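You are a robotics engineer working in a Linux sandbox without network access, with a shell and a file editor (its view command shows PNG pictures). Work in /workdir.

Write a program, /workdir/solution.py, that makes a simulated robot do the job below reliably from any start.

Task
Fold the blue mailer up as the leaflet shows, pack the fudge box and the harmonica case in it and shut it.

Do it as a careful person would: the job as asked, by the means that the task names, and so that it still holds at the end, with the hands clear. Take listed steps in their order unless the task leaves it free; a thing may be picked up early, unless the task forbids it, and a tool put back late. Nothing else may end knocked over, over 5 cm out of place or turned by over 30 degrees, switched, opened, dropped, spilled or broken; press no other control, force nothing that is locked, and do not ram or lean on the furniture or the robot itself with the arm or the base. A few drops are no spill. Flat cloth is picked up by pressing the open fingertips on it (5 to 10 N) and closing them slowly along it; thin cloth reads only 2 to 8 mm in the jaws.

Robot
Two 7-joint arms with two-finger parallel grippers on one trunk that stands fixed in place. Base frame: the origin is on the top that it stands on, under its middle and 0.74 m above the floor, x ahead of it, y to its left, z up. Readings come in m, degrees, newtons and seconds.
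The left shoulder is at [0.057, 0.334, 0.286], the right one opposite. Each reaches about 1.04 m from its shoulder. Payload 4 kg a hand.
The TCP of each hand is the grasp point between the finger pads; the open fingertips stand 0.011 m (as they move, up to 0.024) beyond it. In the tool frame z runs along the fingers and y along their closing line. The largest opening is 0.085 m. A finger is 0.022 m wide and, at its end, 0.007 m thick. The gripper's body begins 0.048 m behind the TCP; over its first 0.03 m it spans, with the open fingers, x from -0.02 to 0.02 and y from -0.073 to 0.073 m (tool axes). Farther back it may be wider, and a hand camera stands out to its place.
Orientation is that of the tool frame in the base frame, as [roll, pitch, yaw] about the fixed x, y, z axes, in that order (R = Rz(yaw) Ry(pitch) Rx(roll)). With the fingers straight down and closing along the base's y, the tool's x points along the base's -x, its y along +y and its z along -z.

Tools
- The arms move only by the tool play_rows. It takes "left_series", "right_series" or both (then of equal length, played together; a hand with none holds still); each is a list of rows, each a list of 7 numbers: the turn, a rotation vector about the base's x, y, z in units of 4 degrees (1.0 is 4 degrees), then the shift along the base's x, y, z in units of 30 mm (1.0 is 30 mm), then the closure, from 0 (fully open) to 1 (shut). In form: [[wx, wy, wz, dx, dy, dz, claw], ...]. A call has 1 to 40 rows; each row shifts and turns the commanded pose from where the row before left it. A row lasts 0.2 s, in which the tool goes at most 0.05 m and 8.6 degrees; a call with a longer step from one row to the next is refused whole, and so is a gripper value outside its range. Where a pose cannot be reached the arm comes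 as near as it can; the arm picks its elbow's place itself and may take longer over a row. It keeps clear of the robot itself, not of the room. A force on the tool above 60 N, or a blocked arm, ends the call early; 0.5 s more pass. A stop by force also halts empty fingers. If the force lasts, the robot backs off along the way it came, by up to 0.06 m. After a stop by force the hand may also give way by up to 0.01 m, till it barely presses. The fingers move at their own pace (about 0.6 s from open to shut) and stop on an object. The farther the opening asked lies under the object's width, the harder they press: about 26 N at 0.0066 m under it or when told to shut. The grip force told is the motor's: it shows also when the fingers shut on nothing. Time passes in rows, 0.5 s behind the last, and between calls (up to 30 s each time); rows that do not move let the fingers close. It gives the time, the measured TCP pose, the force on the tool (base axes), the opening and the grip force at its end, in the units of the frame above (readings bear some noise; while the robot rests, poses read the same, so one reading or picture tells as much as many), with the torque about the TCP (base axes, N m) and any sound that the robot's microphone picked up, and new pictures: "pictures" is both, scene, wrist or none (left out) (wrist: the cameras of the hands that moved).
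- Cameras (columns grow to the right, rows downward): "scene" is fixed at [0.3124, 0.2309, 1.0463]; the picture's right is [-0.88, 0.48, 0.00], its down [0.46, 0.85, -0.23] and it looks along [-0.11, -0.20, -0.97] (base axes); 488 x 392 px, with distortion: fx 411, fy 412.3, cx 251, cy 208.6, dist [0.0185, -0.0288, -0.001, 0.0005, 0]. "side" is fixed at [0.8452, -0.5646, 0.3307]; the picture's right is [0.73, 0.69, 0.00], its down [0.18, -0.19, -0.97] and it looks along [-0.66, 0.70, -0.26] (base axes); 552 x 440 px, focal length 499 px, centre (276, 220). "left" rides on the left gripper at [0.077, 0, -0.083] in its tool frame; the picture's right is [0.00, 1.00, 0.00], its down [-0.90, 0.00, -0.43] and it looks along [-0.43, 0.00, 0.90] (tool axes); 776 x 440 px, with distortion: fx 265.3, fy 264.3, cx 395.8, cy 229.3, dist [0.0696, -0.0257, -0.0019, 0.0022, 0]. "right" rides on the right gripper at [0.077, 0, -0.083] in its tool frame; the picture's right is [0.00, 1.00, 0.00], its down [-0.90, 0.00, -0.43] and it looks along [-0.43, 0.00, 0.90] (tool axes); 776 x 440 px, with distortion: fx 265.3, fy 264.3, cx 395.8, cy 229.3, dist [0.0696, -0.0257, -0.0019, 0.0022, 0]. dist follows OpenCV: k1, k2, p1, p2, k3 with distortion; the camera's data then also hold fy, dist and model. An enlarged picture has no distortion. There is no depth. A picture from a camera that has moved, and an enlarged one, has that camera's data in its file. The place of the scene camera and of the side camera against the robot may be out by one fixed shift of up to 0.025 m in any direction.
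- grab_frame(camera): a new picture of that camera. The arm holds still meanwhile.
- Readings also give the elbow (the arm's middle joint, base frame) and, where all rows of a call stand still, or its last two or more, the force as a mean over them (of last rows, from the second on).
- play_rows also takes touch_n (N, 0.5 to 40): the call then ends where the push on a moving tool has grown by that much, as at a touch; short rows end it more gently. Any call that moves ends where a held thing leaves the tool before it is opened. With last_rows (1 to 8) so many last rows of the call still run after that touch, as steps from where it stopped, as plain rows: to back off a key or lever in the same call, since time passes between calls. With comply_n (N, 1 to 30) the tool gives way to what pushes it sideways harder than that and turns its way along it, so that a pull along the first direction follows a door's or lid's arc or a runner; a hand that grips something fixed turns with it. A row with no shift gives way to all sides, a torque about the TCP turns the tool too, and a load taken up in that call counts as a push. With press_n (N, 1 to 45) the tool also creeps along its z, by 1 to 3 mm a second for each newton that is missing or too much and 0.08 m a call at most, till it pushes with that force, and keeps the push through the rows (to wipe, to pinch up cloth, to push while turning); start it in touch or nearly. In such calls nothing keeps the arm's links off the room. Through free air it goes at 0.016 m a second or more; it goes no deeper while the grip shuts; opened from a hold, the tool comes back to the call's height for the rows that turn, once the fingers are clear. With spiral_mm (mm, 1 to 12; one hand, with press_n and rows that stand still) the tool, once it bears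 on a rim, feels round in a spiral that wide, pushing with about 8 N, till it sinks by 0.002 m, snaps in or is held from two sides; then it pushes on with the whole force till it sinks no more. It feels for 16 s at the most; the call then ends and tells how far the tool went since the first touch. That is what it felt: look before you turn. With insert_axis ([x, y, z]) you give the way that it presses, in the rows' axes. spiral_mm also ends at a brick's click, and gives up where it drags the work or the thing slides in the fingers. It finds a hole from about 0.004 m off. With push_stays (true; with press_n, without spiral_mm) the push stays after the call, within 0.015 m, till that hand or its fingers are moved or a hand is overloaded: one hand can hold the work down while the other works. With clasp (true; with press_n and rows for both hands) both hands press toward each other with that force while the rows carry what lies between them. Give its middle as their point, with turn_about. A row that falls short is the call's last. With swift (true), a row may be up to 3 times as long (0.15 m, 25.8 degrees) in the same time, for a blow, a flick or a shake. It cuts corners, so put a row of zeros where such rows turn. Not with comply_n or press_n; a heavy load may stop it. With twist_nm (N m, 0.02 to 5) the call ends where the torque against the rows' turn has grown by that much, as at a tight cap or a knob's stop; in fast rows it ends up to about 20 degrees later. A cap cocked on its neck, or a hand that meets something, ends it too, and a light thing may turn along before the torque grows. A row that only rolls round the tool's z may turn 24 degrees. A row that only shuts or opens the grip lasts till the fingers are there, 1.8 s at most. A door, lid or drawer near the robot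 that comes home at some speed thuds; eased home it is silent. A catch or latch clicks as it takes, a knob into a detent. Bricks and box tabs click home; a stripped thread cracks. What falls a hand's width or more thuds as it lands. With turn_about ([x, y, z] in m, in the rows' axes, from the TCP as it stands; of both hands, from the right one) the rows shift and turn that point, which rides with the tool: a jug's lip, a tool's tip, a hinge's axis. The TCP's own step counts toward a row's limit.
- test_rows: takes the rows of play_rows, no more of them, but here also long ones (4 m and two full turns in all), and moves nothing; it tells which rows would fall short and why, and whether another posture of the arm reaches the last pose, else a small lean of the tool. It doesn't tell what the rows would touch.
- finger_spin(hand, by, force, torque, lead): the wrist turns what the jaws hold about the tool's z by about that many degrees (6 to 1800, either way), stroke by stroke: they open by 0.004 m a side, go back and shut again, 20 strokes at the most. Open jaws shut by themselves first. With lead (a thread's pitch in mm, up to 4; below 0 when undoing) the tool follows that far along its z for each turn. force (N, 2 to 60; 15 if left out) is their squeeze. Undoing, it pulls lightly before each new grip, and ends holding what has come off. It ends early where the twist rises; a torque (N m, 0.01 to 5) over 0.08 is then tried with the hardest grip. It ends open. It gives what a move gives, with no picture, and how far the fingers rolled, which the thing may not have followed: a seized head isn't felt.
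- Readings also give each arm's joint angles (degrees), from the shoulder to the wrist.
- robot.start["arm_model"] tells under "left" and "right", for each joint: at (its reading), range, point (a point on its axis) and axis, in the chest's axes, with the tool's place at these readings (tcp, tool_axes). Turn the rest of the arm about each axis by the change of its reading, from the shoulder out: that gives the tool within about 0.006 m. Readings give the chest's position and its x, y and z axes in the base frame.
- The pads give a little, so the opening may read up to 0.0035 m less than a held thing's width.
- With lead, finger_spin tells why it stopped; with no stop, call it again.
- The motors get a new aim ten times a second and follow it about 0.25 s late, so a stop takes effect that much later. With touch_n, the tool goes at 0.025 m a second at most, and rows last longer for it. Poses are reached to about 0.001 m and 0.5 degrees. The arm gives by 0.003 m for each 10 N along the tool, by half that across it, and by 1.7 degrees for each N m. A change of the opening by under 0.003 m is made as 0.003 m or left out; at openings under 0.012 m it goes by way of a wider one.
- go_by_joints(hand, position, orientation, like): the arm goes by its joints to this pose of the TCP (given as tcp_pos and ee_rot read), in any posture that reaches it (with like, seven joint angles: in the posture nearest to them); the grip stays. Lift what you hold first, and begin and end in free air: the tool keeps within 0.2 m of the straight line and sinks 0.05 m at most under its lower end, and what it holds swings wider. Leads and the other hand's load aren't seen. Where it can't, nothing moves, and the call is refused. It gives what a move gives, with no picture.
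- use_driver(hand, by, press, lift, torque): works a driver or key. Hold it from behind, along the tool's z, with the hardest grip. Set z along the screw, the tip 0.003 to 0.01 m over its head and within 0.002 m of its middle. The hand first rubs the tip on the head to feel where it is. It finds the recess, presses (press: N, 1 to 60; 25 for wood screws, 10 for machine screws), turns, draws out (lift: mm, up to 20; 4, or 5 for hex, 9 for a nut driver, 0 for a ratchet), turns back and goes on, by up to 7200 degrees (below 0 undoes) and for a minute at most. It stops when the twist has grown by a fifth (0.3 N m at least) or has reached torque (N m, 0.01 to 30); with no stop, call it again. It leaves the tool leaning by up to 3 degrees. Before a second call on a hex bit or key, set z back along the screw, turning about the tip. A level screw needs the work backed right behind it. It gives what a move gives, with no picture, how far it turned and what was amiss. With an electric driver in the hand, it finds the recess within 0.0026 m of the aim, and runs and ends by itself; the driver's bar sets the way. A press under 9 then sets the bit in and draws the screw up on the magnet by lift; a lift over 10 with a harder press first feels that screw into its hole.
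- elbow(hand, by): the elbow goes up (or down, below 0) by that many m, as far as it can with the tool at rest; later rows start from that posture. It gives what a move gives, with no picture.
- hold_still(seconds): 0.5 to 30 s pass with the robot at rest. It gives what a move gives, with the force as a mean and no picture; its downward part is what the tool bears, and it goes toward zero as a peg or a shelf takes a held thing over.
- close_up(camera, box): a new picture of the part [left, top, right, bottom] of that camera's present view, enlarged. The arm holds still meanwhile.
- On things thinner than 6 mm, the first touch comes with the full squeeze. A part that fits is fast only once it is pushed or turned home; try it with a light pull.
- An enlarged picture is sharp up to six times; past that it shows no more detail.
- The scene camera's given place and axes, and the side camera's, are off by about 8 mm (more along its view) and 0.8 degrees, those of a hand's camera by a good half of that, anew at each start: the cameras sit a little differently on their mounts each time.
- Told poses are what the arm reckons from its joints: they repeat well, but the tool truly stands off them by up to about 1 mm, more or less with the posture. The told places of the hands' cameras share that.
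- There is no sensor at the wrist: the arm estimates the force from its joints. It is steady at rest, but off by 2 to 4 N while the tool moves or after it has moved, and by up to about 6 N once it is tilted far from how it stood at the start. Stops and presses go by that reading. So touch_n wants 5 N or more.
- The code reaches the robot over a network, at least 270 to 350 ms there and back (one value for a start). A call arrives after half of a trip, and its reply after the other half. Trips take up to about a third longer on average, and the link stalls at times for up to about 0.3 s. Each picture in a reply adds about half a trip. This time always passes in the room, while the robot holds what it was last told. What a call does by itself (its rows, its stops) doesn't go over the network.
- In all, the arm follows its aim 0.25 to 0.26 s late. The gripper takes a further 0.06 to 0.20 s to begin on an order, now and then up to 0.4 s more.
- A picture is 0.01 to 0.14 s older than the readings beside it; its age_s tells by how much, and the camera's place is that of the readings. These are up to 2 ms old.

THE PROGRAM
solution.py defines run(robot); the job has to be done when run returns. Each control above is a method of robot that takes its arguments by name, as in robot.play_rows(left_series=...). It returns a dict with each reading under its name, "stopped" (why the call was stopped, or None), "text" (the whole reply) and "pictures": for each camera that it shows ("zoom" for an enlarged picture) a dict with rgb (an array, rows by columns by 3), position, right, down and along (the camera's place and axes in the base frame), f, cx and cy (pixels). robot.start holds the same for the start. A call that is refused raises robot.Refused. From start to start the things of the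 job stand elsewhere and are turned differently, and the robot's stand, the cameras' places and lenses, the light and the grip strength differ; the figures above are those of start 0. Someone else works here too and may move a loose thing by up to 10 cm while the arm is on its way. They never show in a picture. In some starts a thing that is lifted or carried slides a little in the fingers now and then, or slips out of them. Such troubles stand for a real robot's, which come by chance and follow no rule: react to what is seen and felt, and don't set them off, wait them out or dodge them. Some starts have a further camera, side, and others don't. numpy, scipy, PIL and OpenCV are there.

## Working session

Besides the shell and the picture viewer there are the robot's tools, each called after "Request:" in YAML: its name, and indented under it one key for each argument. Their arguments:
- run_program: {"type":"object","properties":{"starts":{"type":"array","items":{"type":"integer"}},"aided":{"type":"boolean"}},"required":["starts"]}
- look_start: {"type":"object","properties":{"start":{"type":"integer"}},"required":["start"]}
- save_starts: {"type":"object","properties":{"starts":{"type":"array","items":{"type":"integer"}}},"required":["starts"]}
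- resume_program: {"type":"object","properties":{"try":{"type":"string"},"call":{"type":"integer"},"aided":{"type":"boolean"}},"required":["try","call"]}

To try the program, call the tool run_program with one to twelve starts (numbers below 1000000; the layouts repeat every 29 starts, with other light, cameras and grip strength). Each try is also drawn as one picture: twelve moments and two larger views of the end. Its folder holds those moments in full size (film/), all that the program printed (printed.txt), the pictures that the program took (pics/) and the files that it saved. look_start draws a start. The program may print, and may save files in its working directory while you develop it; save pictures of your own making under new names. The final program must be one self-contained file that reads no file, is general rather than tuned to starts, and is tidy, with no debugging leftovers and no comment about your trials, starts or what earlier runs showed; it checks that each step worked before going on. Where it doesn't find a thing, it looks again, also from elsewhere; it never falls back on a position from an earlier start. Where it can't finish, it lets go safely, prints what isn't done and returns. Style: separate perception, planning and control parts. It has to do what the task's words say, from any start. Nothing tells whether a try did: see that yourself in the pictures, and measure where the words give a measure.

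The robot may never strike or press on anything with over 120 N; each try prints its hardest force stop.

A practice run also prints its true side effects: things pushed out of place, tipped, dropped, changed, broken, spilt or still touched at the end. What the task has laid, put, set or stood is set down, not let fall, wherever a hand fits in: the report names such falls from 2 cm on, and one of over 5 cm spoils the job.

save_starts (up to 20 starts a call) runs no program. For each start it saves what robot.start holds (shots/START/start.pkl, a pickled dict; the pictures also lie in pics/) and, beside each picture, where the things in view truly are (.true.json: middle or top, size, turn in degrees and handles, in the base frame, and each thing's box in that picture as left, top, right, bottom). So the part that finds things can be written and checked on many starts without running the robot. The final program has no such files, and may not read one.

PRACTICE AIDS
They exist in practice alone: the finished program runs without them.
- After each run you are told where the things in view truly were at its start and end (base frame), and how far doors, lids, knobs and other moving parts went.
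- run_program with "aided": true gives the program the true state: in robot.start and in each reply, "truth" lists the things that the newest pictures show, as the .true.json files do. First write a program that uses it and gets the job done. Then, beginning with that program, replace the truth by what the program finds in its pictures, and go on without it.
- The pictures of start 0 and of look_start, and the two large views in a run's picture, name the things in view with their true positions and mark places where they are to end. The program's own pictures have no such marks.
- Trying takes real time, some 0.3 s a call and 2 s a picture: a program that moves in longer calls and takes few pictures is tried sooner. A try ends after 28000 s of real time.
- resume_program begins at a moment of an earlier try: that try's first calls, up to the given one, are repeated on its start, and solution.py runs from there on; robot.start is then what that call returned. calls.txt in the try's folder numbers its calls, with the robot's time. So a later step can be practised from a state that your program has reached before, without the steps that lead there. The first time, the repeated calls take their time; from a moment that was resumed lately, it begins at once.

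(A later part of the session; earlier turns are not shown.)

```bash
cd /workdir && cat src/a_head.py && cat src/c_planning.py
```

```text
"""Folds the blue mailer, packs the fudge box and the harmonica case in it and shuts it.

Places on the table are (x, y, yaw) in m and degrees. Points of the mailer are in mm in its own frame:
x along the front wall, y from the middle of the base toward the lid, z up.
"""
import itertools
import re
from collections import namedtuple

import cv2
import numpy as np
from scipy.optimize import least_squares
from scipy.spatial.distance import cdist
from scipy.spatial.transform import Rotation

MM = 0.001


class Trouble(Exception):
    """A step did not work."""


def require(condition, complaint):
    if not condition:
        raise Trouble(complaint)


def vec(*values):
    return np.array(values, float)


def unit(v):
    return np.asarray(v, float) / np.linalg.norm(v)


def sin(degrees):
    return np.sin(np.radians(degrees))


def cos(degrees):
    return np.cos(np.radians(degrees))


def wrap(degrees):
    return (degrees + 180) % 360 - 180


def bearing(v):
    return np.degrees(np.arctan2(v[1], v[0]))


def compass(degrees):
    return vec(cos(degrees), sin(degrees), 0)


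def turn(axis, degrees):
    return Rotation.from_rotvec(unit(axis) * np.radians(degrees)).as_matrix()


def level_grid(xs, ys, z):
    x, y = np.meshgrid(xs, ys, indexing="ij")
    return np.stack([x, y, np.full(x.shape, z)], -1).astype(float)


FRONT, BACK, OUT, IN, UP = vec(0, -1, 0), vec(0, 1, 0), vec(1, 0, 0), vec(-1, 0, 0), vec(0, 0, 1)


def on_table(place, points):
    """Points of a thing (mm, its own frame) in the base frame."""
    return np.asarray(points, float) @ turn(UP, place[2]).T * MM + vec(place[0], place[1], 0)


def is_near(place, other, distance, angle):
    return np.hypot(*(place[:2] - other[:2])) <= distance and abs(wrap(place[2] - other[2])) <= angle


def aligned(place, other):
    """The place of a thing that looks the same after half a turn, with the yaw that is nearest to the other's."""
    return vec(*place[:2], other[2] + wrap(2 * (place[2] - other[2])) / 2)


# ================================================================================================ the things
# Sizes in mm. `colour` weighs red, green and blue so that the item's top stands out from all around it;
# `hue` is the range by which that top is warmer in colour than the table, where it does not glare.
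Item = namedtuple("Item", "name length width height colour hue")
FUDGE = Item("fudge box", 115, 50, 21, (2, 1, -2), (-0.15, 0.38))
HARMONICA = Item("harmonica case", 110, 36, 21, (1, -1, 0), (0.38, 5))
ITEMS = (FUDGE, HARMONICA)

CARD = 3.0
FRONT_OUTLINE = [(11, -118.5), (85, -118.5), (85, -116), (110, -114), (134, -101), (134, -62), (129, -57)]
FLAP_OUTLINE = [(134, -54.5), (153.3, -54.5), (153.3, -50.5), (160, -50.5), (222.7, -47.5),
                (222.7, 47.5), (160, 50.5), (153.3, 50.5), (153.3, 54.5), (134, 54.5)]
BACK_OUTLINE = [(129, 57), (134, 62), (134, 101), (110, 114), (85, 116), (86, 123), (100, 131), (114, 141), (124, 153),
                (132, 167), (132, 197), (77, 215), (77, 222.5), (71, 222.5), (71, 262), (66, 274), (54, 280), (0, 280)]
HALF_BLANK = FRONT_OUTLINE + FLAP_OUTLINE + BACK_OUTLINE
BLANK = np.array([(x, y, CARD) for x, y in HALF_BLANK] + [(-x, y, CARD) for x, y in HALF_BLANK[::-1]])
BOX = vec((-88.5, -55.4, 0), (88.5, 55.4, 66.5))    # opposite corners of the folded box
LID_HINGE, LID_DEPTH = vec(55.5, 67), 103
EARS_MEET = vec(85.5, 0, 0)


# ================================================================================================ the robot
HANDS = ("left", "right")
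OTHER = {"left": "right", "right": "left"}
SIGN = {"left": 1, "right": -1}
SHOULDER = {"left": vec(0.057, 0.334, 0.286), "right": vec(0.057, -0.334, 0.286)}
UPPER_ARM, FOREARM = 0.421, 0.314
LEAST_SPAN, MOST_SPAN = 0.252, 0.715    # from shoulder to wrist
MAX_OPENING = 0.085
STIFFNESS = 3200.0      # N/m along the tool


def tip_reach(opening):
    """How far the fingertips stand beyond the TCP at this opening."""
    return -0.033 + np.sqrt(0.0575 ** 2 - (opening / 2 - 0.0055) ** 2)


def rod(start, end, radius):
    """A rod as a row of balls (x, y, z, radius)."""
    count = int(np.linalg.norm(np.subtract(end, start)) / radius * 1.5) + 2
    return np.column_stack([np.linspace(start, end, count), np.full(count, radius)])


# The arms' columns, and the post of the scene camera between them.
STAND = np.vstack([rod(SHOULDER[hand] * (1, 1, 0), SHOULDER[hand], 0.048) for hand in HANDS]
                  + [rod((0, 0, 0.03), (0, 0, 0.05), 0.05), rod((0, 0, 0.05), (-0.13, 0, 0.7), 0.028)])


class Pose:
    """A waypoint of one hand: TCP, tool axes, opening, the speed (m/s) on the way to it and a pause (s) at it."""

    def __init__(self, p, axes, opening, speed=0.2, pause=0.0):
        self.p, self.axes, self.opening, self.speed, self.pause = np.asarray(p, float), axes, opening, speed, pause

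    def shifted(self, by=0.0, **changes):
        return Pose(**{"p": self.p + by, "axes": self.axes, "opening": self.opening, "speed": self.speed, **changes})

    def at_height(self, z, **changes):
        """The same pose with the lowest corner of the fingertips at height z."""
        along_x, along_y, along_z = self.axes[2]
        lowest = self.p[2] + along_z * tip_reach(self.opening) - abs(along_x) * 0.011 - abs(along_y) * (self.opening / 2 + 0.007)
        return self.shifted(UP * (z - lowest), **changes)

    def wrist(self):
        return self.p - 0.29 * self.axes[:, 2]

    def within_reach(self, hand):
        """The same pose; if the elbow cannot bend that far, leaned away from the shoulder about the fingertips."""
        span = self.wrist() - SHOULDER[hand]
        lack, axis = max(LEAST_SPAN - np.linalg.norm(span), 0), np.cross(unit(span), self.axes[:, 2])
        lean = Rotation.from_rotvec(axis * lack / 0.31 / max(axis @ axis, 0.25)).as_matrix()
        tips = self.axes[:, 2] * tip_reach(self.opening)
        return self.shifted(tips - lean @ tips, axes=lean @ self.axes, pause=self.pause)

    def elbow(self, hand):
        """Where the elbow is when it points up."""
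        span = self.wrist() - SHOULDER[hand]
        length, along = np.linalg.norm(span), unit(span)
        part = min((UPPER_ARM ** 2 - FOREARM ** 2 + length ** 2) / (2 * length), UPPER_ARM)
        return SHOULDER[hand] + along * part + unit(UP - along * along[2]) * np.sqrt(UPPER_ARM ** 2 - part ** 2)

    def roll(self, hand):
        """Where the hand's camera points, seen from the shoulder. The last joint ends near 180 degrees."""
        return wrap(bearing(self.axes[:, 0]) - bearing(self.wrist() - SHOULDER[hand]))

    def balls(self):
        """The room that the hand and its wrist take."""
        half, tip = self.opening / 2, tip_reach(self.opening)
        half_hand = [(0, half + 0.004, tip - 0.01, 0.012), (0, half + 0.006, tip - 0.03, 0.014), (0, half + 0.02, -0.035, 0.017),
                     (0, 0.055, -0.08, 0.018), (0.05, 0.025, -0.165, 0.028)]
        balls = np.vstack([half_hand, np.multiply(half_hand, (1, -1, 1, 1)), (0.08, 0, -0.095, 0.025), (0, 0, -0.075, 0.035),
                           rod((0, 0, -0.12), (0, 0, -0.29), 0.048)])
        return np.column_stack([self.p + balls[:, :3] @ self.axes.T, balls[:, 3]])

    def fingers(self):
        """The corners of the solids that hide part of this hand's own picture."""
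        half, tip = self.opening / 2, tip_reach(self.opening)
        pad = itertools.product((-0.014, 0.014), (half - 0.003, half + 0.012), (tip + 0.003, tip - 0.04))
        links = [(x, y, z) for x in (-0.023, 0.023)
                 for y, z in ((half - 0.003, tip - 0.033), (half + 0.036, tip - 0.04), (0.076, -0.06), (0, -0.06))]
        return [self.p + (solid * vec(1, sign, 1)) @ self.axes.T for solid in (np.array(list(pad)), np.array(links)) for sign in (1, -1)]


# ================================================================================================ planning
# The paths with which a hand takes hold of the mailer and lets it go, and the thickness that it pinches.
Hold = namedtuple("Hold", "take leave thickness", defaults=[None])
# A way of shifting an item. The yaw of its two places is the heading of the grip.
Way = namedtuple("Way", "hand stand lean place goal path")


def interpolate(hand, start, path):
    """The poses that the hand passes, one for each row. It never rolls across the last joint's stop."""
    def heading(pose):
        return bearing(pose.wrist() - SHOULDER[hand]) + pose.roll(hand)

    steps = []
    for goal in (pose.within_reach(hand) for pose in path):
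        shift, widening = goal.p - start.p, goal.opening - start.opening
        spin = np.degrees(Rotation.from_matrix(goal.axes @ start.axes.T).as_rotvec())
        if abs(spin[2]) > 60 and abs(heading(goal) - heading(start) - spin[2]) > 180:
            spin -= 360 * unit(spin)
        count = max(np.linalg.norm(shift) / min(0.2 * goal.speed, 0.049), np.linalg.norm(spin) / 8.4,
                    abs(widening) / min(0.2 * goal.speed, 0.03))
        count = max(1, int(np.ceil(count - 1e-6)))
        for part in np.arange(1, count + 1) / count:
            axes = Rotation.from_rotvec(np.radians(spin * part)).as_matrix() @ start.axes
            steps.append(Pose(start.p + shift * part, axes, start.opening + widening * part, speed=1.0))
        steps += steps[-1:] * round(goal.pause / 0.2)
        start = goal
    return steps


class Side:
    """Waypoints of one hand in the frame of a thing; for the right hand x is mirrored, so x points to the hand's own side."""

    def __init__(self, place, hand="left"):
        self.place, self.hand = place, hand
        self.axes = turn(UP, place[2]) @ np.diag([SIGN[hand], 1.0, 1.0])

    def points(self, points):
        return on_table(self.place, np.multiply(points, (SIGN[self.hand], 1, 1)))

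    def patch(self, xs, ys, z=0):
        return self.points(level_grid(np.linspace(*xs, 6), np.linspace(*ys, 6), z))

    def at(self, p, camera=FRONT, forward=0.0, outward=0.0, opening=0.0, finger=None, speed=200, pause=0.0):
        """The tool points down with its camera toward `camera`, and its wrist leans forward and outward by these angles.
        At p is the middle of the fingertips, or the pad's edge of the finger on side `finger`. Lengths are in mm."""
        lean = turn(OUT, forward) @ turn(BACK, outward)
        z, x = self.axes @ lean @ -UP, self.axes @ lean @ camera
        axes = np.column_stack([x, np.cross(z, x), z])
        offset = vec(0, 0, tip_reach(opening * MM))
        if finger is not None:
            offset[1] = np.sign(axes[:, 1] @ self.axes @ finger) * opening * MM / 2
        return Pose(self.points(p) - axes @ offset, axes, opening * MM, speed * MM, pause)


def hand_beside(place):
    return "left" if place[1] > 0 else "right"


# ---- where the hands wait and look from
def survey_pose(hand, number=0):
    """High over the table: 0, 1 and 2 look at its middle in different ways, 3 at its far end on this side."""
    side = Side(vec(0.27, 0, 90), hand)
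    return (side.at((140, 0, 340), forward=10, opening=85), side.at((160, 20, 240), IN, opening=85), over_flap(side),
            side.at((520, 50, 260), compass(-45), opening=85))[number]


def aside(hand):
    return Side(vec(0.27, 0, 90), hand).at((650, 0, 300), compass(-45), opening=85)


def waiting(side):
    return side.at((180, -70, 200), forward=10, opening=85)


def over_flap(side):
    return side.at((135, 0, 200), OUT, opening=85)


def before_flap(side):
    return side.at((200, -130, 150), compass(-45), opening=85)


# ---- where the work is done
def work_place(edge):
    """Between the arms and well before the post, with most of the base on the table."""
    return vec(min(0.27, edge - 0.02), 0.01, 90)


def rim_margin(place, edge):
    """How far the rim of the front wall lies inside the table's edge, where the finger lifts it."""
    return edge - on_table(place, (40, FRONT_OUTLINE[0][1], 0))[0]


def opening_place(edge):
    """Where the front wall is lifted: with its rim well on the table or clear beyond it."""
    place = work_place(edge)
    margin = rim_margin(place, edge)
    return place + vec(margin - (min(margin, -0.028) if margin < 0.005 else max(margin, 0.038)), 0, 0)


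def is_ready(place, edge):
    return is_near(place, opening_place(edge), 0.025, 10) and not -0.015 < rim_margin(place, edge) < 0.025


def swinging_place(edge):
    """Where the back wall is creased: only that wall has to lie on the table."""
    return work_place(edge + 0.055)


def drawn_out(edge):
    """Where the lid is out from under the post: farther forward or, if the table ends too soon for that, beside it."""
    return vec(0.34, 0.01, 90) if edge > 0.3 else vec(edge + 0.04, 0.135, 90)


class Room:
    """The part of the table that the blank and the fingers pass over on the way from one place to the work place."""
    STEP, ORIGIN = 0.002, vec(-0.4, -0.8)

    def __init__(self, place, edge):
        ready, work = opening_place(edge), work_place(edge)
        stops = [place, vec(*ready[:2], place[2]), ready, work, swinging_place(edge), drawn_out(edge), work + (drawn_out(edge) - work) * (1, 0, 0)]
        shapes = [on_table(between, BLANK) for start, end in zip(stops, stops[1:]) for between in np.linspace(start, end, 20)]
        shapes += [on_table(work, [(-x, -y, 0), (x, -y, 0), (x, y, 0), (-x, y, 0)]) for x, y in ((250, 60), (175, 120))]
        free = np.ones((600, 800), np.uint8)
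        for shape in shapes:
            cv2.fillPoly(free, [self.cells(shape)[:, ::-1].copy()], 0)
        self.distance = cv2.distanceTransform(free, cv2.DIST_L2, 5) * self.STEP

    def cells(self, points):
        return np.clip(np.round((points[..., :2] - self.ORIGIN) / self.STEP), 0, (599, 799)).astype(np.int32)

    def gap(self, item, place):
        top = level_grid(np.linspace(-0.5, 0.5, 13) * item.length, np.linspace(-0.5, 0.5, 3) * item.width, 0)
        return self.distance[tuple(self.cells(on_table(place, top)).reshape(-1, 2).T)].min()


def parking_places(hand, edge):
    """Places before this hand's column, about lengthwise toward it, the handiest first."""
    for y, twist in itertools.product((0.32, 0.35, 0.38, 0.41), (0, 25, -25)):
        place = vec(min(0.265, edge - 0.045), SIGN[hand] * y, 0)
        yield vec(*place[:2], bearing(place - SHOULDER[hand]) + twist)


def staging_place(side):
    """Beside the box, far enough from the shoulder for an upright grip."""
    return vec(*side.points((170, 2, 0))[:2], side.place[2] - 90)


# ---- holding the mailer
def press(side, spot, force=35, high=0.12, **stance):
    """Comes down on the card and bears on it."""
    pose = side.at((*spot, CARD), **stance)
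    return [pose.at_height(high), pose.at_height(0.012, pause=0.2), pose.at_height(0.002 - force / STIFFNESS, speed=0.04, pause=0.2)]


def press_hold(side, spot, **stance):
    path = press(side, spot, **stance)
    return Hold(path, [path[0], waiting(side)])


def hold_base(side):
    return press_hold(side, (0, 38), force=32, camera=BACK, forward=-12, opening=85)
< truncated lines 347-428 >
...rs get behind the raised front wall and bend it over."""
    def at(angle, radius=50, dz=0, **pace):
        return side.at((30, -62 - radius * cos(angle), radius * sin(angle) + 1 + dz), forward=20, **pace)

    over = [at(angle, radius, speed=55) for angle, radius in ((20, 58), (35, 54), (50, 52), (70, 50), (90, 50), (105, 50), (120, 50), (130, 50))]
    rest = 0.5 * farthest - 10
    back = [at(angle, 52, speed=80) for angle in np.linspace(farthest - 10, rest, 5)]
    return [at(20, 85, 50), at(9, 80), at(9, 68, pause=0.6)] + over + [at(farthest, speed=30, pause=pause)] + back + [at(rest, 52, 70)]


def front_grip(side, opening=0, lean=0, up=38, tilt=0, **pace):
    """Pinches the front wall `up` mm above its foot, while the base is tilted about the back wall's crease."""
    p = (45, 54 - 108 * cos(tilt) - up * sin(lean), 108 * sin(tilt) + up * cos(lean) + 1.5)
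    return side.at(p, OUT, forward=lean, opening=opening, **pace)


def pinch_front(side):
    return [front_grip(side, 45, 25, 100), front_grip(side, 45, 25, speed=80), front_grip(side, 20, 25, speed=60),
            front_grip(side, 0, 25, speed=50, pause=0.6), front_grip(side, 0, 8)]


def hold_back_wall(side):
    stance = dict(camera=BACK, forward=-10)
    return Hold([side.at((65, 108, 40), **stance)] + press(side, (65, 108), force=30, high=0.03, **stance),
                [side.at((65, 108, 30), **stance), side.at((85, 108, 150), BACK), side.at((200, 0, 180), IN, forward=15)])


def swing_base(side):
    """The lid lies under the post, so the back wall is creased by swinging the base up against it."""
    up = [front_grip(side, lean=lean, tilt=tilt, speed=80) for tilt, lean in ((10, 5), (20, 0), (30, 0), (45, 0), (60, 0), (75, 0), (86, 0))]
    return up + [front_grip(side, tilt=99, speed=40, pause=4.4)] + [front_grip(side, tilt=tilt, speed=80) for tilt in (85, 70, 55)]


def free_lid(side, out):
    """Draws the blank out to where the lid can spring up, and lays it back."""
    far, before = (Side(place, side.hand) for place in (out, vec(out[0], *side.place[1:])))
    return ([front_grip(far, tilt=tilt, speed=100) for tilt in (55, 40, 25, 12, 5)]
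            + [front_grip(before, tilt=5, speed=80), front_grip(side, tilt=6, speed=80), front_grip(side, lean=10, speed=50)])


def leave_front(side):
    return [front_grip(side, 0, 30), front_grip(side, 50, 40, speed=60, pause=0.2), front_grip(side, 50, 40, 100)]


def bend_back(side):
    """The shut fingers get behind the lid, leaning away from the post, follow it down to the back wall and bend that far over."""
    def at(angle, radius=None, dz=0, **pace):
        y, z = (226 * cos(angle), 226 * sin(angle) - 22) if radius is None else (radius * cos(angle), radius * sin(angle))
        lean = np.clip((90 - angle) / 45, 0, 1)
        return side.at((50 + 6 * lean, 66 + y, z + dz), compass(-45), 5 * lean, 11 * lean, **pace)

    way = [at(angle, speed=80) for angle in (60, 75, 90)]
    way += [at(angle, radius, speed=80) for angle, radius in ((105, 204), (120, 200), (132, 190), (133, 120), (132, 60))]
    return ([side.at((60, -40, 230), compass(-45), forward=10), at(50, dz=70), at(35, dz=85), at(35, pause=0.6), at(45, speed=80)]
            + way + [at(140, 58, speed=40), at(147, 56, speed=30, pause=4.4)]
            + [pose.shifted(speed=0.1) for pose in way[:1:-1]] + [at(70), at(70, dz=70), side.at((80, -60, 270), compass(-45), forward=10)])


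# ---- ears and side walls
def bend_front_ear(side):
    def at(fold, z=9, radius=39, **pace):
        p = (85 + radius * cos(fold) + 11 * sin(fold), -56 + radius * sin(fold) - 11 * cos(fold), z)
        return side.at(p, compass(90 + max(fold, 10)), (24 if fold < 90 else 16) * cos(fold), 18 * sin(max(fold, 0)), **pace)

    return ([side.at((140, -100, 100), IN, forward=20), at(-60, 85, 55), at(-60, 9, 55), at(-30)]
            + [at(fold, speed=60) for fold in (0, 20, 45, 70, 95, 120, 135)] + [at(148, speed=40, pause=3.8)]
            + [at(fold, speed=80) for fold in (135, 120, 95, 65)] + [at(65, 110, pause=0.4)])


def bend_back_ear(side):
    def at(p, lean, **pace):
        return side.at(p, compass(-45), 0.75 * lean, 0.6 * lean, **pace)

    def ear(fold, lean, z, **pace):
        return at((85 + 39 * cos(fold) + 11 * sin(fold), 59 - 39 * sin(fold) + 11 * cos(fold), z), lean, **pace)

    way = ((0, 42, 28), (20, 40, 28), (45, 35, 28), (70, 30, 31), (95, 22, 31), (115, 20, 28), (130, 18, 17))
    back = ((130, 18, 16), (115, 20, 28), (95, 22, 32), (70, 25, 32))
    return ([at((150, -20, 110), 25), at((165, 40, 60), 38), at((158, 100, 28), 42), at((118, 100, 28), 42, speed=60, pause=0.6)]
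            + [ear(*stop, speed=60) for stop in way] + [ear(148, 15, 10, speed=40, pause=3.8)]
            + [ear(*stop, speed=80) for stop in back] + [at((130, 10, 35), 25), at((140, 0, 100), 15)])


def raise_side_wall(side):
    """Lifts the inner wall by its rim, pinches it and pulls the outer wall upright with it."""
    def at(x, z, opening=55, finger=OUT, forward=10, outward=0, **pace):
        return side.at((x, -3, z), FRONT, forward, outward, opening, finger, **pace)

    def rim(angle, radius, dz=0, **pace):
        return at(158 + radius * cos(angle), radius * sin(angle) + dz, forward=12, outward=5, **pace)

    def held(angle, opening=0, **pace):
        return at(88.2 + 71.5 * cos(angle), 44 + 64 * sin(angle), opening, None, **pace)

    return ([at(200, 120), rim(0, 75, 60), rim(0, 75).at_height(0.008), rim(0, 75, speed=30).at_height(-0.0025),
             rim(0, 58, speed=20).at_height(-0.0025, pause=0.6)]
            + [rim(angle, radius, speed=40) for angle, radius in ((5, 58), (15, 58), (30, 58), (50, 59))]
            + [rim(65, 61, speed=40, pause=1.0), rim(50, 70, speed=80), rim(35, 80), rim(25, 80, -24, pause=0.8)]
            + [rim(angle, 66, -22, speed=50) for angle in (27, 37, 50, 70)]
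            + [at(162, 44, speed=50, pause=0.8), at(162, 44, 14, speed=60), held(0, speed=40, pause=0.8)],
            [held(angle, speed=60) for angle in (15, 30, 45, 60, 75)]
            + [held(89, speed=40, pause=2.8), held(70, speed=80), held(55, speed=80), held(55, 30, pause=0.8), at(140, 130, 30, None, speed=80)])


def roll_side_wall(side):
    """The inner finger sweeps the inner wall over the ears and down; the outer one keeps the outer wall upright."""
    def at(x, z, opening, y=28, forward=36, speed=60, pause=0.0):
        return side.at((x, y, z), forward=forward, opening=opening, finger=IN, speed=speed, pause=pause)

    return [at(180, 135, 30, 0, 15, 200), at(180, 92, 30, 10, speed=200), at(140, 95, 40), at(105, 102, 55), at(80, 99, 65),
            at(62, 84, 65, pause=0.8), at(59, 72, 65), at(58, 58, 65, pause=0.8), at(58, 54, 32, speed=30, pause=0.4), at(58, 40, 32, speed=40),
            at(60, 27, 30, speed=40, pause=0.8), astride(side, 22, 16, 20), astride(side, 14, 16, 20)]


def astride(side, z, opening, speed=100, pause=0.0):
    """The fingers on both faces of the rolled wall; between them the links bear on its top."""
    return side.at((84, 28, z), forward=36, opening=opening, speed=speed, pause=pause)


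def leave_side_wall(side):
    return [astride(side, 22, 0, pause=0.6), astride(side, 22, 30, 200, 0.8), side.at((84, 8, 122), forward=36, opening=30)]


# ---- lid
def on_lid(angle, distance, behind=0.0):
    """y and z of a point of the lid, which is upright at 0 degrees and shut at 90."""
    return LID_HINGE + distance * vec(-sin(angle), cos(angle)) + behind * vec(cos(angle), sin(angle))


def on_tuck(angle, fold, distance, behind=0.0):
    return on_lid(angle, LID_DEPTH) + on_lid(angle + fold, distance, behind) - LID_HINGE


def bend_wing(side):
    def at(p, forward, outward, **pace):
        return side.at(p, compass(-45), forward, outward, **pace)

    def wing(fold, lid, forward, outward, **pace):
        p = (77 + 42 * cos(fold) + 11 * sin(fold), *on_lid(lid, 50, 11 * cos(fold) - 42 * sin(fold)))
        return at(p, forward, outward, **pace)

    way = ((0, 0, 28, 25), (20, 8, 28, 25), (45, 8, 28, 23), (70, 4, 28, 20), (95, 0, 30, 18), (120, -4, 32, 16), (145, -8, 32, 15))
    return ([at((165, 0, 130), 28, 22), at((165, 85, 120), 28, 25), at((122, 85, 118), 28, 25, speed=80, pause=0.6)]
            + [wing(*stop, speed=60) for stop in way] + [wing(176, -20, 32, 15, speed=40, pause=3.8)]
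            + [wing(*stop, speed=80) for stop in way[:2:-1]] + [at((140, -30, 130), 28, 15)])


def crease_tuck(side):
    """The path to the pinch on the tuck, and the one that bends it over while the lid leans back."""
    def at(lid, fold, opening=0, distance=25, **pace):
        return side.at((35, *on_tuck(lid, fold, distance)), IN, lid + fold, 15, opening, **pace)

    return ([side.at((120, -10, 260), compass(-120), forward=10, opening=60), at(-8, 0, 60, 90), at(-8, 0, 60, speed=80),
             at(-8, 0, speed=60, pause=0.6)],
            [at(lid, fold, speed=60) for lid, fold in np.linspace((-8, 0), (-42, 108), 9)[1:]] + [at(-42, 108, pause=3.8)]
            + [at(lid, fold, speed=80) for lid, fold in np.linspace((-42, 108), (-24, 62), 4)[1:]]
            + [at(-24, 62, 40, speed=80, pause=0.6), at(-24, 62, 40, 90), side.at((170, -40, 240), forward=15, opening=40)])


def close_lid(side):
    """One finger brings the lid down; the other bends the tuck under and leads it in behind the front wall."""
    def one(lid, distance, forward=0, opening=85, dz=0, **pace):
        y, z = on_lid(lid, distance, CARD / 2)
        return side.at((28, y, z + dz), IN, forward, 12, opening, BACK, **pace)

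    def both(lid, fold, distance, down_tuck, speed):
        span = on_lid(lid, distance, CARD / 2) - on_tuck(lid, fold, down_tuck, CARD / 2)
        return one(lid, distance, bearing(span), np.linalg.norm(span), speed=speed)

    return ([side.at((120, -10, 260), compass(-120), opening=85), one(-38, 112, dz=80), one(-38, 112, speed=80, pause=0.6)]
            + [one(lid, distance, speed=80) for lid, distance in ((-20, 95), (0, 92), (15, 90), (30, 88))]
            + [one(42, 86, -8, speed=60), one(52, 84, -10, speed=60), one(52, 84, -10, 55, speed=60, pause=0.8)]
            + [both(52, *stop, 40) for stop in ((68, 80, 40), (85, 72, 40), (100, 65, 39), (110, 62, 38))]
            + [both(52, 110, 62, 38, 40).shifted(pause=0.8)]
            + [both(*stop, 30) for stop in ((57, 109, 62, 34), (63, 107, 63, 28), (71, 103, 66, 21))]
            + [both(71, 103, 66, 21, 30).shifted(pause=0.8), one(73, 68, 10, 65, speed=40), one(78, 78, 5, 75, speed=40),
               one(84, 85, 0, 75, speed=40), one(90, 85, 0, 75, -2, speed=20, pause=3.8), one(90, 85, 0, 75, 15, speed=30),
               one(90, 85, 0, 75, 90), waiting(side)])


def push_back(side, distance):
    """The open fingers push the shut box toward the robot by its front wall."""
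    def at(y, z, **pace):
        return side.at((0, y, z), forward=25, opening=85, **pace)

    return [at(-130, 150), at(-100, 18), at(-78, 18, speed=60), at(distance / MM - 70, 18, speed=30, pause=0.4), at(-100, 18), at(-130, 150)]


# ---- the items
def item_grip(item, place, lean, gap=-6, dz=0, back=0, **pace):
    """Fingers on the item's long sides, `gap` mm wider than it; the wrist leans toward the item's heading."""
    pose = Side(place).at((0, 0, 3 + 11 * sin(lean) + dz if lean else 12 + dz), OUT, outward=lean, opening=item.width + gap, **pace)
    return pose.shifted(-pose.axes[:, 2] * back * MM, pause=pose.pause)


def over_item(item, place, lean):
    return item_grip(item, place, lean, 22, back=110)


def carry(item, place, goal, lean, edge):
    """Low over the table, round the column of the arm on that side."""
    column = SHOULDER[hand_beside(goal)]

    def polar(place):
        offset = place[:2] - column[:2]
        return vec(np.linalg.norm(offset), bearing(offset), place[2])

    start, end = polar(place), polar(goal)
    end[2] = start[2] + end[1] - start[1] + wrap(end[2] - end[1] - start[2] + start[1])
    way = []
    for radius, angle, yaw in np.linspace(start, end, 9):
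        x, y, _ = column + radius * compass(angle)
        way.append(vec(min(x, max(edge - 0.03, place[0], goal[0])), y, yaw))
    return [item_grip(item, where, lean, dz=15, speed=80) for where in way]


def item_balls(item, place):
    reach = (item.length - item.width) / 2 + 5
    return rod(*on_table(place, [(-reach, 0, 0), (reach, 0, 0)]), (item.width / 2 + 3) * MM)


def box_balls(place):
    """The room that the folded box takes with its lid open."""
    lines = [(68, y, 48, 23) for y in (-35, -12, 12, 35)] + [(50, 50, 110, 45), (50, 85, 160, 45), (45, 80, 200, 45)]
    return np.vstack([rod(*on_table(place, [(-x, y, z), (x, y, z)]), radius * MM) for x, y, z, radius in lines])


def is_passable(hand, poses, obstacles):
    for pose in poses:
        elbow = pose.elbow(hand)
        balls = np.vstack([pose.balls(), rod(elbow, pose.wrist(), 0.048), rod(elbow, (elbow + SHOULDER[hand]) / 2, 0.05)])
        gap = np.min(cdist(balls[:, :3], obstacles[:, :3]) - balls[:, 3:] - obstacles[:, 3])
        if gap < 0.006 or not LEAST_SPAN + 0.006 < np.linalg.norm(pose.wrist() - SHOULDER[hand]) < MOST_SPAN or abs(pose.roll(hand)) > 150:
            return False
    return True


def arm_balls(hand, pose):
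    return np.vstack([rod(SHOULDER[hand], pose.elbow(hand), 0.06), rod(pose.elbow(hand), pose.wrist(), 0.06), pose.balls()])


def ways_to_shift(stands, item, place, goal, edge, obstacles):
    """The ways in which the item can be taken to the goal, the most upright grips first.
    `stands` has for each hand that may do it the poses of both hands beforehand."""
    for lean, hand, turns in itertools.product(range(0, 49, 3), stands, itertools.product((0, 180), repeat=2)):
        here, there = (vec(*where[:2], wrap(where[2] + half_turn)) for where, half_turn in zip((place, goal), turns))
        path = [over_item(item, here, lean), item_grip(item, here, lean, 22), *carry(item, here, there, lean, edge),
                item_grip(item, there, lean), over_item(item, there, lean)]
        around = np.vstack([obstacles, arm_balls(OTHER[hand], stands[hand][OTHER[hand]])])
        if is_passable(hand, path, around) and is_passable(hand, interpolate(hand, stands[hand][hand], path[:1]), around):
            yield Way(hand, stands[hand], lean, here, there, path)


def into_box(side, item, place, depth):
    """The paths that bring the item over the box, down into it till the fingertips are at height `depth`, and the hand out again."""
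    def at(z, y=0, gap=-6, **pace):
        return side.at((0, y, z), IN, opening=item.width + gap, **pace)

    return ([item_grip(item, place, 0, dz=103, speed=100), side.at((110, -25, 115), compass(-120), opening=item.width - 6, speed=100),
             at(115, -20, speed=100), at(80, -6, speed=80)],
            [at(depth + 8, speed=60), at(depth, speed=30)],
            [at(depth, gap=4, speed=40, pause=0.8), at(80, -6, 4, speed=80), at(120, -30, 4), waiting(side)])
```

```bash
cd /workdir && sed -n 160,250p src/c_planning.py
```

```text
    return Hold(path, [path[0], waiting(side)])


def hold_base(side):
    return press_hold(side, (0, 38), force=32, camera=BACK, forward=-12, opening=85)


def hold_flap(side):
    return press_hold(side, (202, 15), forward=15)


def hold_flap_root(side):
    return press_hold(side, (100, 12), high=0.1, forward=15, opening=60)


def hold_between_ears(side):
    """Like hold_flap_root, but it leaves the front wall room to be bent far over."""
    stance = dict(forward=6, opening=60)
    way = [side.at(p, **stance) for p in ((140, -10, 130), (95, 0, 100), (95, 0, 30), (95, 24, 20))]
    return Hold(way + press(side, (95, 24), high=0.02, **stance), way[::-1] + [waiting(side)])


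def hold_ears(side):
    """Draws each ear in, which sets its wall upright, then pinches both and bears down."""
    def at(y, z, opening, x=85.5, **pace):
        return side.at((x, y, z), forward=22, opening=opening, **pace)

    grip = dict(speed=100, pause=0.8)
    back = [at(20, 110, 50, 90), at(20, 28, 50, 90), at(20, 28, 0, **grip), at(13, 12, 0, speed=40, pause=0.8), at(13, 12, 30, **grip)]
    front = [at(-12, 28, 30), at(-12, 28, 0, **grip), at(-4, 12, 0, speed=40, pause=0.8), at(-4, 12, 30, **grip)]
    both = [at(6, 12, 30, speed=60, pause=0.6), at(6, 12, 0, **grip), at(6, -3, 0, speed=40)]
    return Hold(back + front + both, [at(6, 8, 0, pause=0.6), at(6, 8, 30, **grip), at(6, 108, 30)], CARD)


def hold_side_wall(side):
    def at(y, z, opening, **pace):
        return side.at((85, y, z), forward=24, opening=opening, **pace)

    return Hold([side.at((110, -60, 130), forward=24, opening=35), at(-28, 85, 35), at(-8, 44, 35, speed=80),
                 at(-8, 44, 0, speed=60, pause=0.6), at(-8, 39, 0, speed=30)],
                [at(-8, 43, 0), at(-8, 43, 35, speed=80, pause=0.6), at(-30, 90, 35), side.at((140, -70, 140), forward=25), waiting(side)],
                3 * CARD)


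def slide_box(hand, place, goal):
    """Takes the box along by the side wall that this hand pinches."""
    stops = np.linspace(place, place + vec(*(goal - place)[:2], wrap(goal[2] - place[2])), 4)
    return [hold_side_wall(Side(stop, hand)).take[-1].shifted(0.004 * UP, speed=0.05, pause=0.2) for stop in stops]


def hold_rim(side):
    """Bears on the side wall's top, clear of the closing lid."""
    def at(z, **pace):
        return side.at((92, 8, z), compass(-30), forward=30, outward=20, **pace)

    return Hold([at(120), at(78), at(60, speed=30)], [at(78, speed=60), at(120), waiting(side)])


def drag(place, edge):
    """For each hand that takes part, the paths down onto the flat blank and on with it toward the opening place.
    Fingertips slip on card for about half the way, so they aim beyond it. Turning takes both hands."""
    goal = opening_place(edge)
    error = vec(*(goal - place)[:2], wrap(goal[2] - place[2]))
    far = np.hypot(*error[:2]) > 0.03
    stroke = 1.7 * error * (1, 1, 0 if far else 1)
    stroke /= max(1, np.hypot(*stroke[:2]) / 0.15, abs(stroke[2]) / 35)
    paths = {}
    for hand in [OTHER[hand_beside(place)]] if far else HANDS:
        spot = (0 if far else 105, max(0, (goal[0] - edge) / MM + 55))
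        poses = [press(Side(place + part * stroke, hand), spot, force=14, high=0.06, forward=10) for part in np.linspace(-0.25, 0.75, 5)]
        paths[hand] = poses[0], [down.shifted(speed=0.06) for _, _, down in poses[1:]] + [poses[-1][-1], poses[-1][0]]
    return paths


# ---- front and back wall
def lift_front(side):
    """One finger bears against the front wall's rim and takes it up along its arc."""
    def rim(angle, radius, dz=0, **pace):
        return side.at((40, -54 - radius * cos(angle), radius * sin(angle) + dz), OUT, forward=6, opening=55, finger=FRONT, **pace)

    return ([rim(0, 72, 60), rim(0, 72, 12, pause=0.6), rim(0, 72, -2.5, speed=30), rim(0, 57, -2.5, speed=20)]
            + [rim(angle, 57, dz, speed=40) for angle, dz in ((5, -2.5), (15, -2), (30, -2))]
            + [rim(50, 57, -2, speed=40, pause=1.0), rim(35, 62), rim(25, 80), rim(25, 80, 50)])


def bend_front(side, farthest, pause):
    """The shut fingers get behind the raised front wall and bend it over."""
    def at(angle, radius=50, dz=0, **pace):
        return side.at((30, -62 - radius * cos(angle), radius * sin(angle) + 1 + dz), forward=20, **pace)

    over = [at(angle, radius, speed=55) for angle, radius in ((20, 58), (35, 54), (50, 52), (70, 50), (90, 50), (105, 50), (120, 50), (130, 50))]
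```

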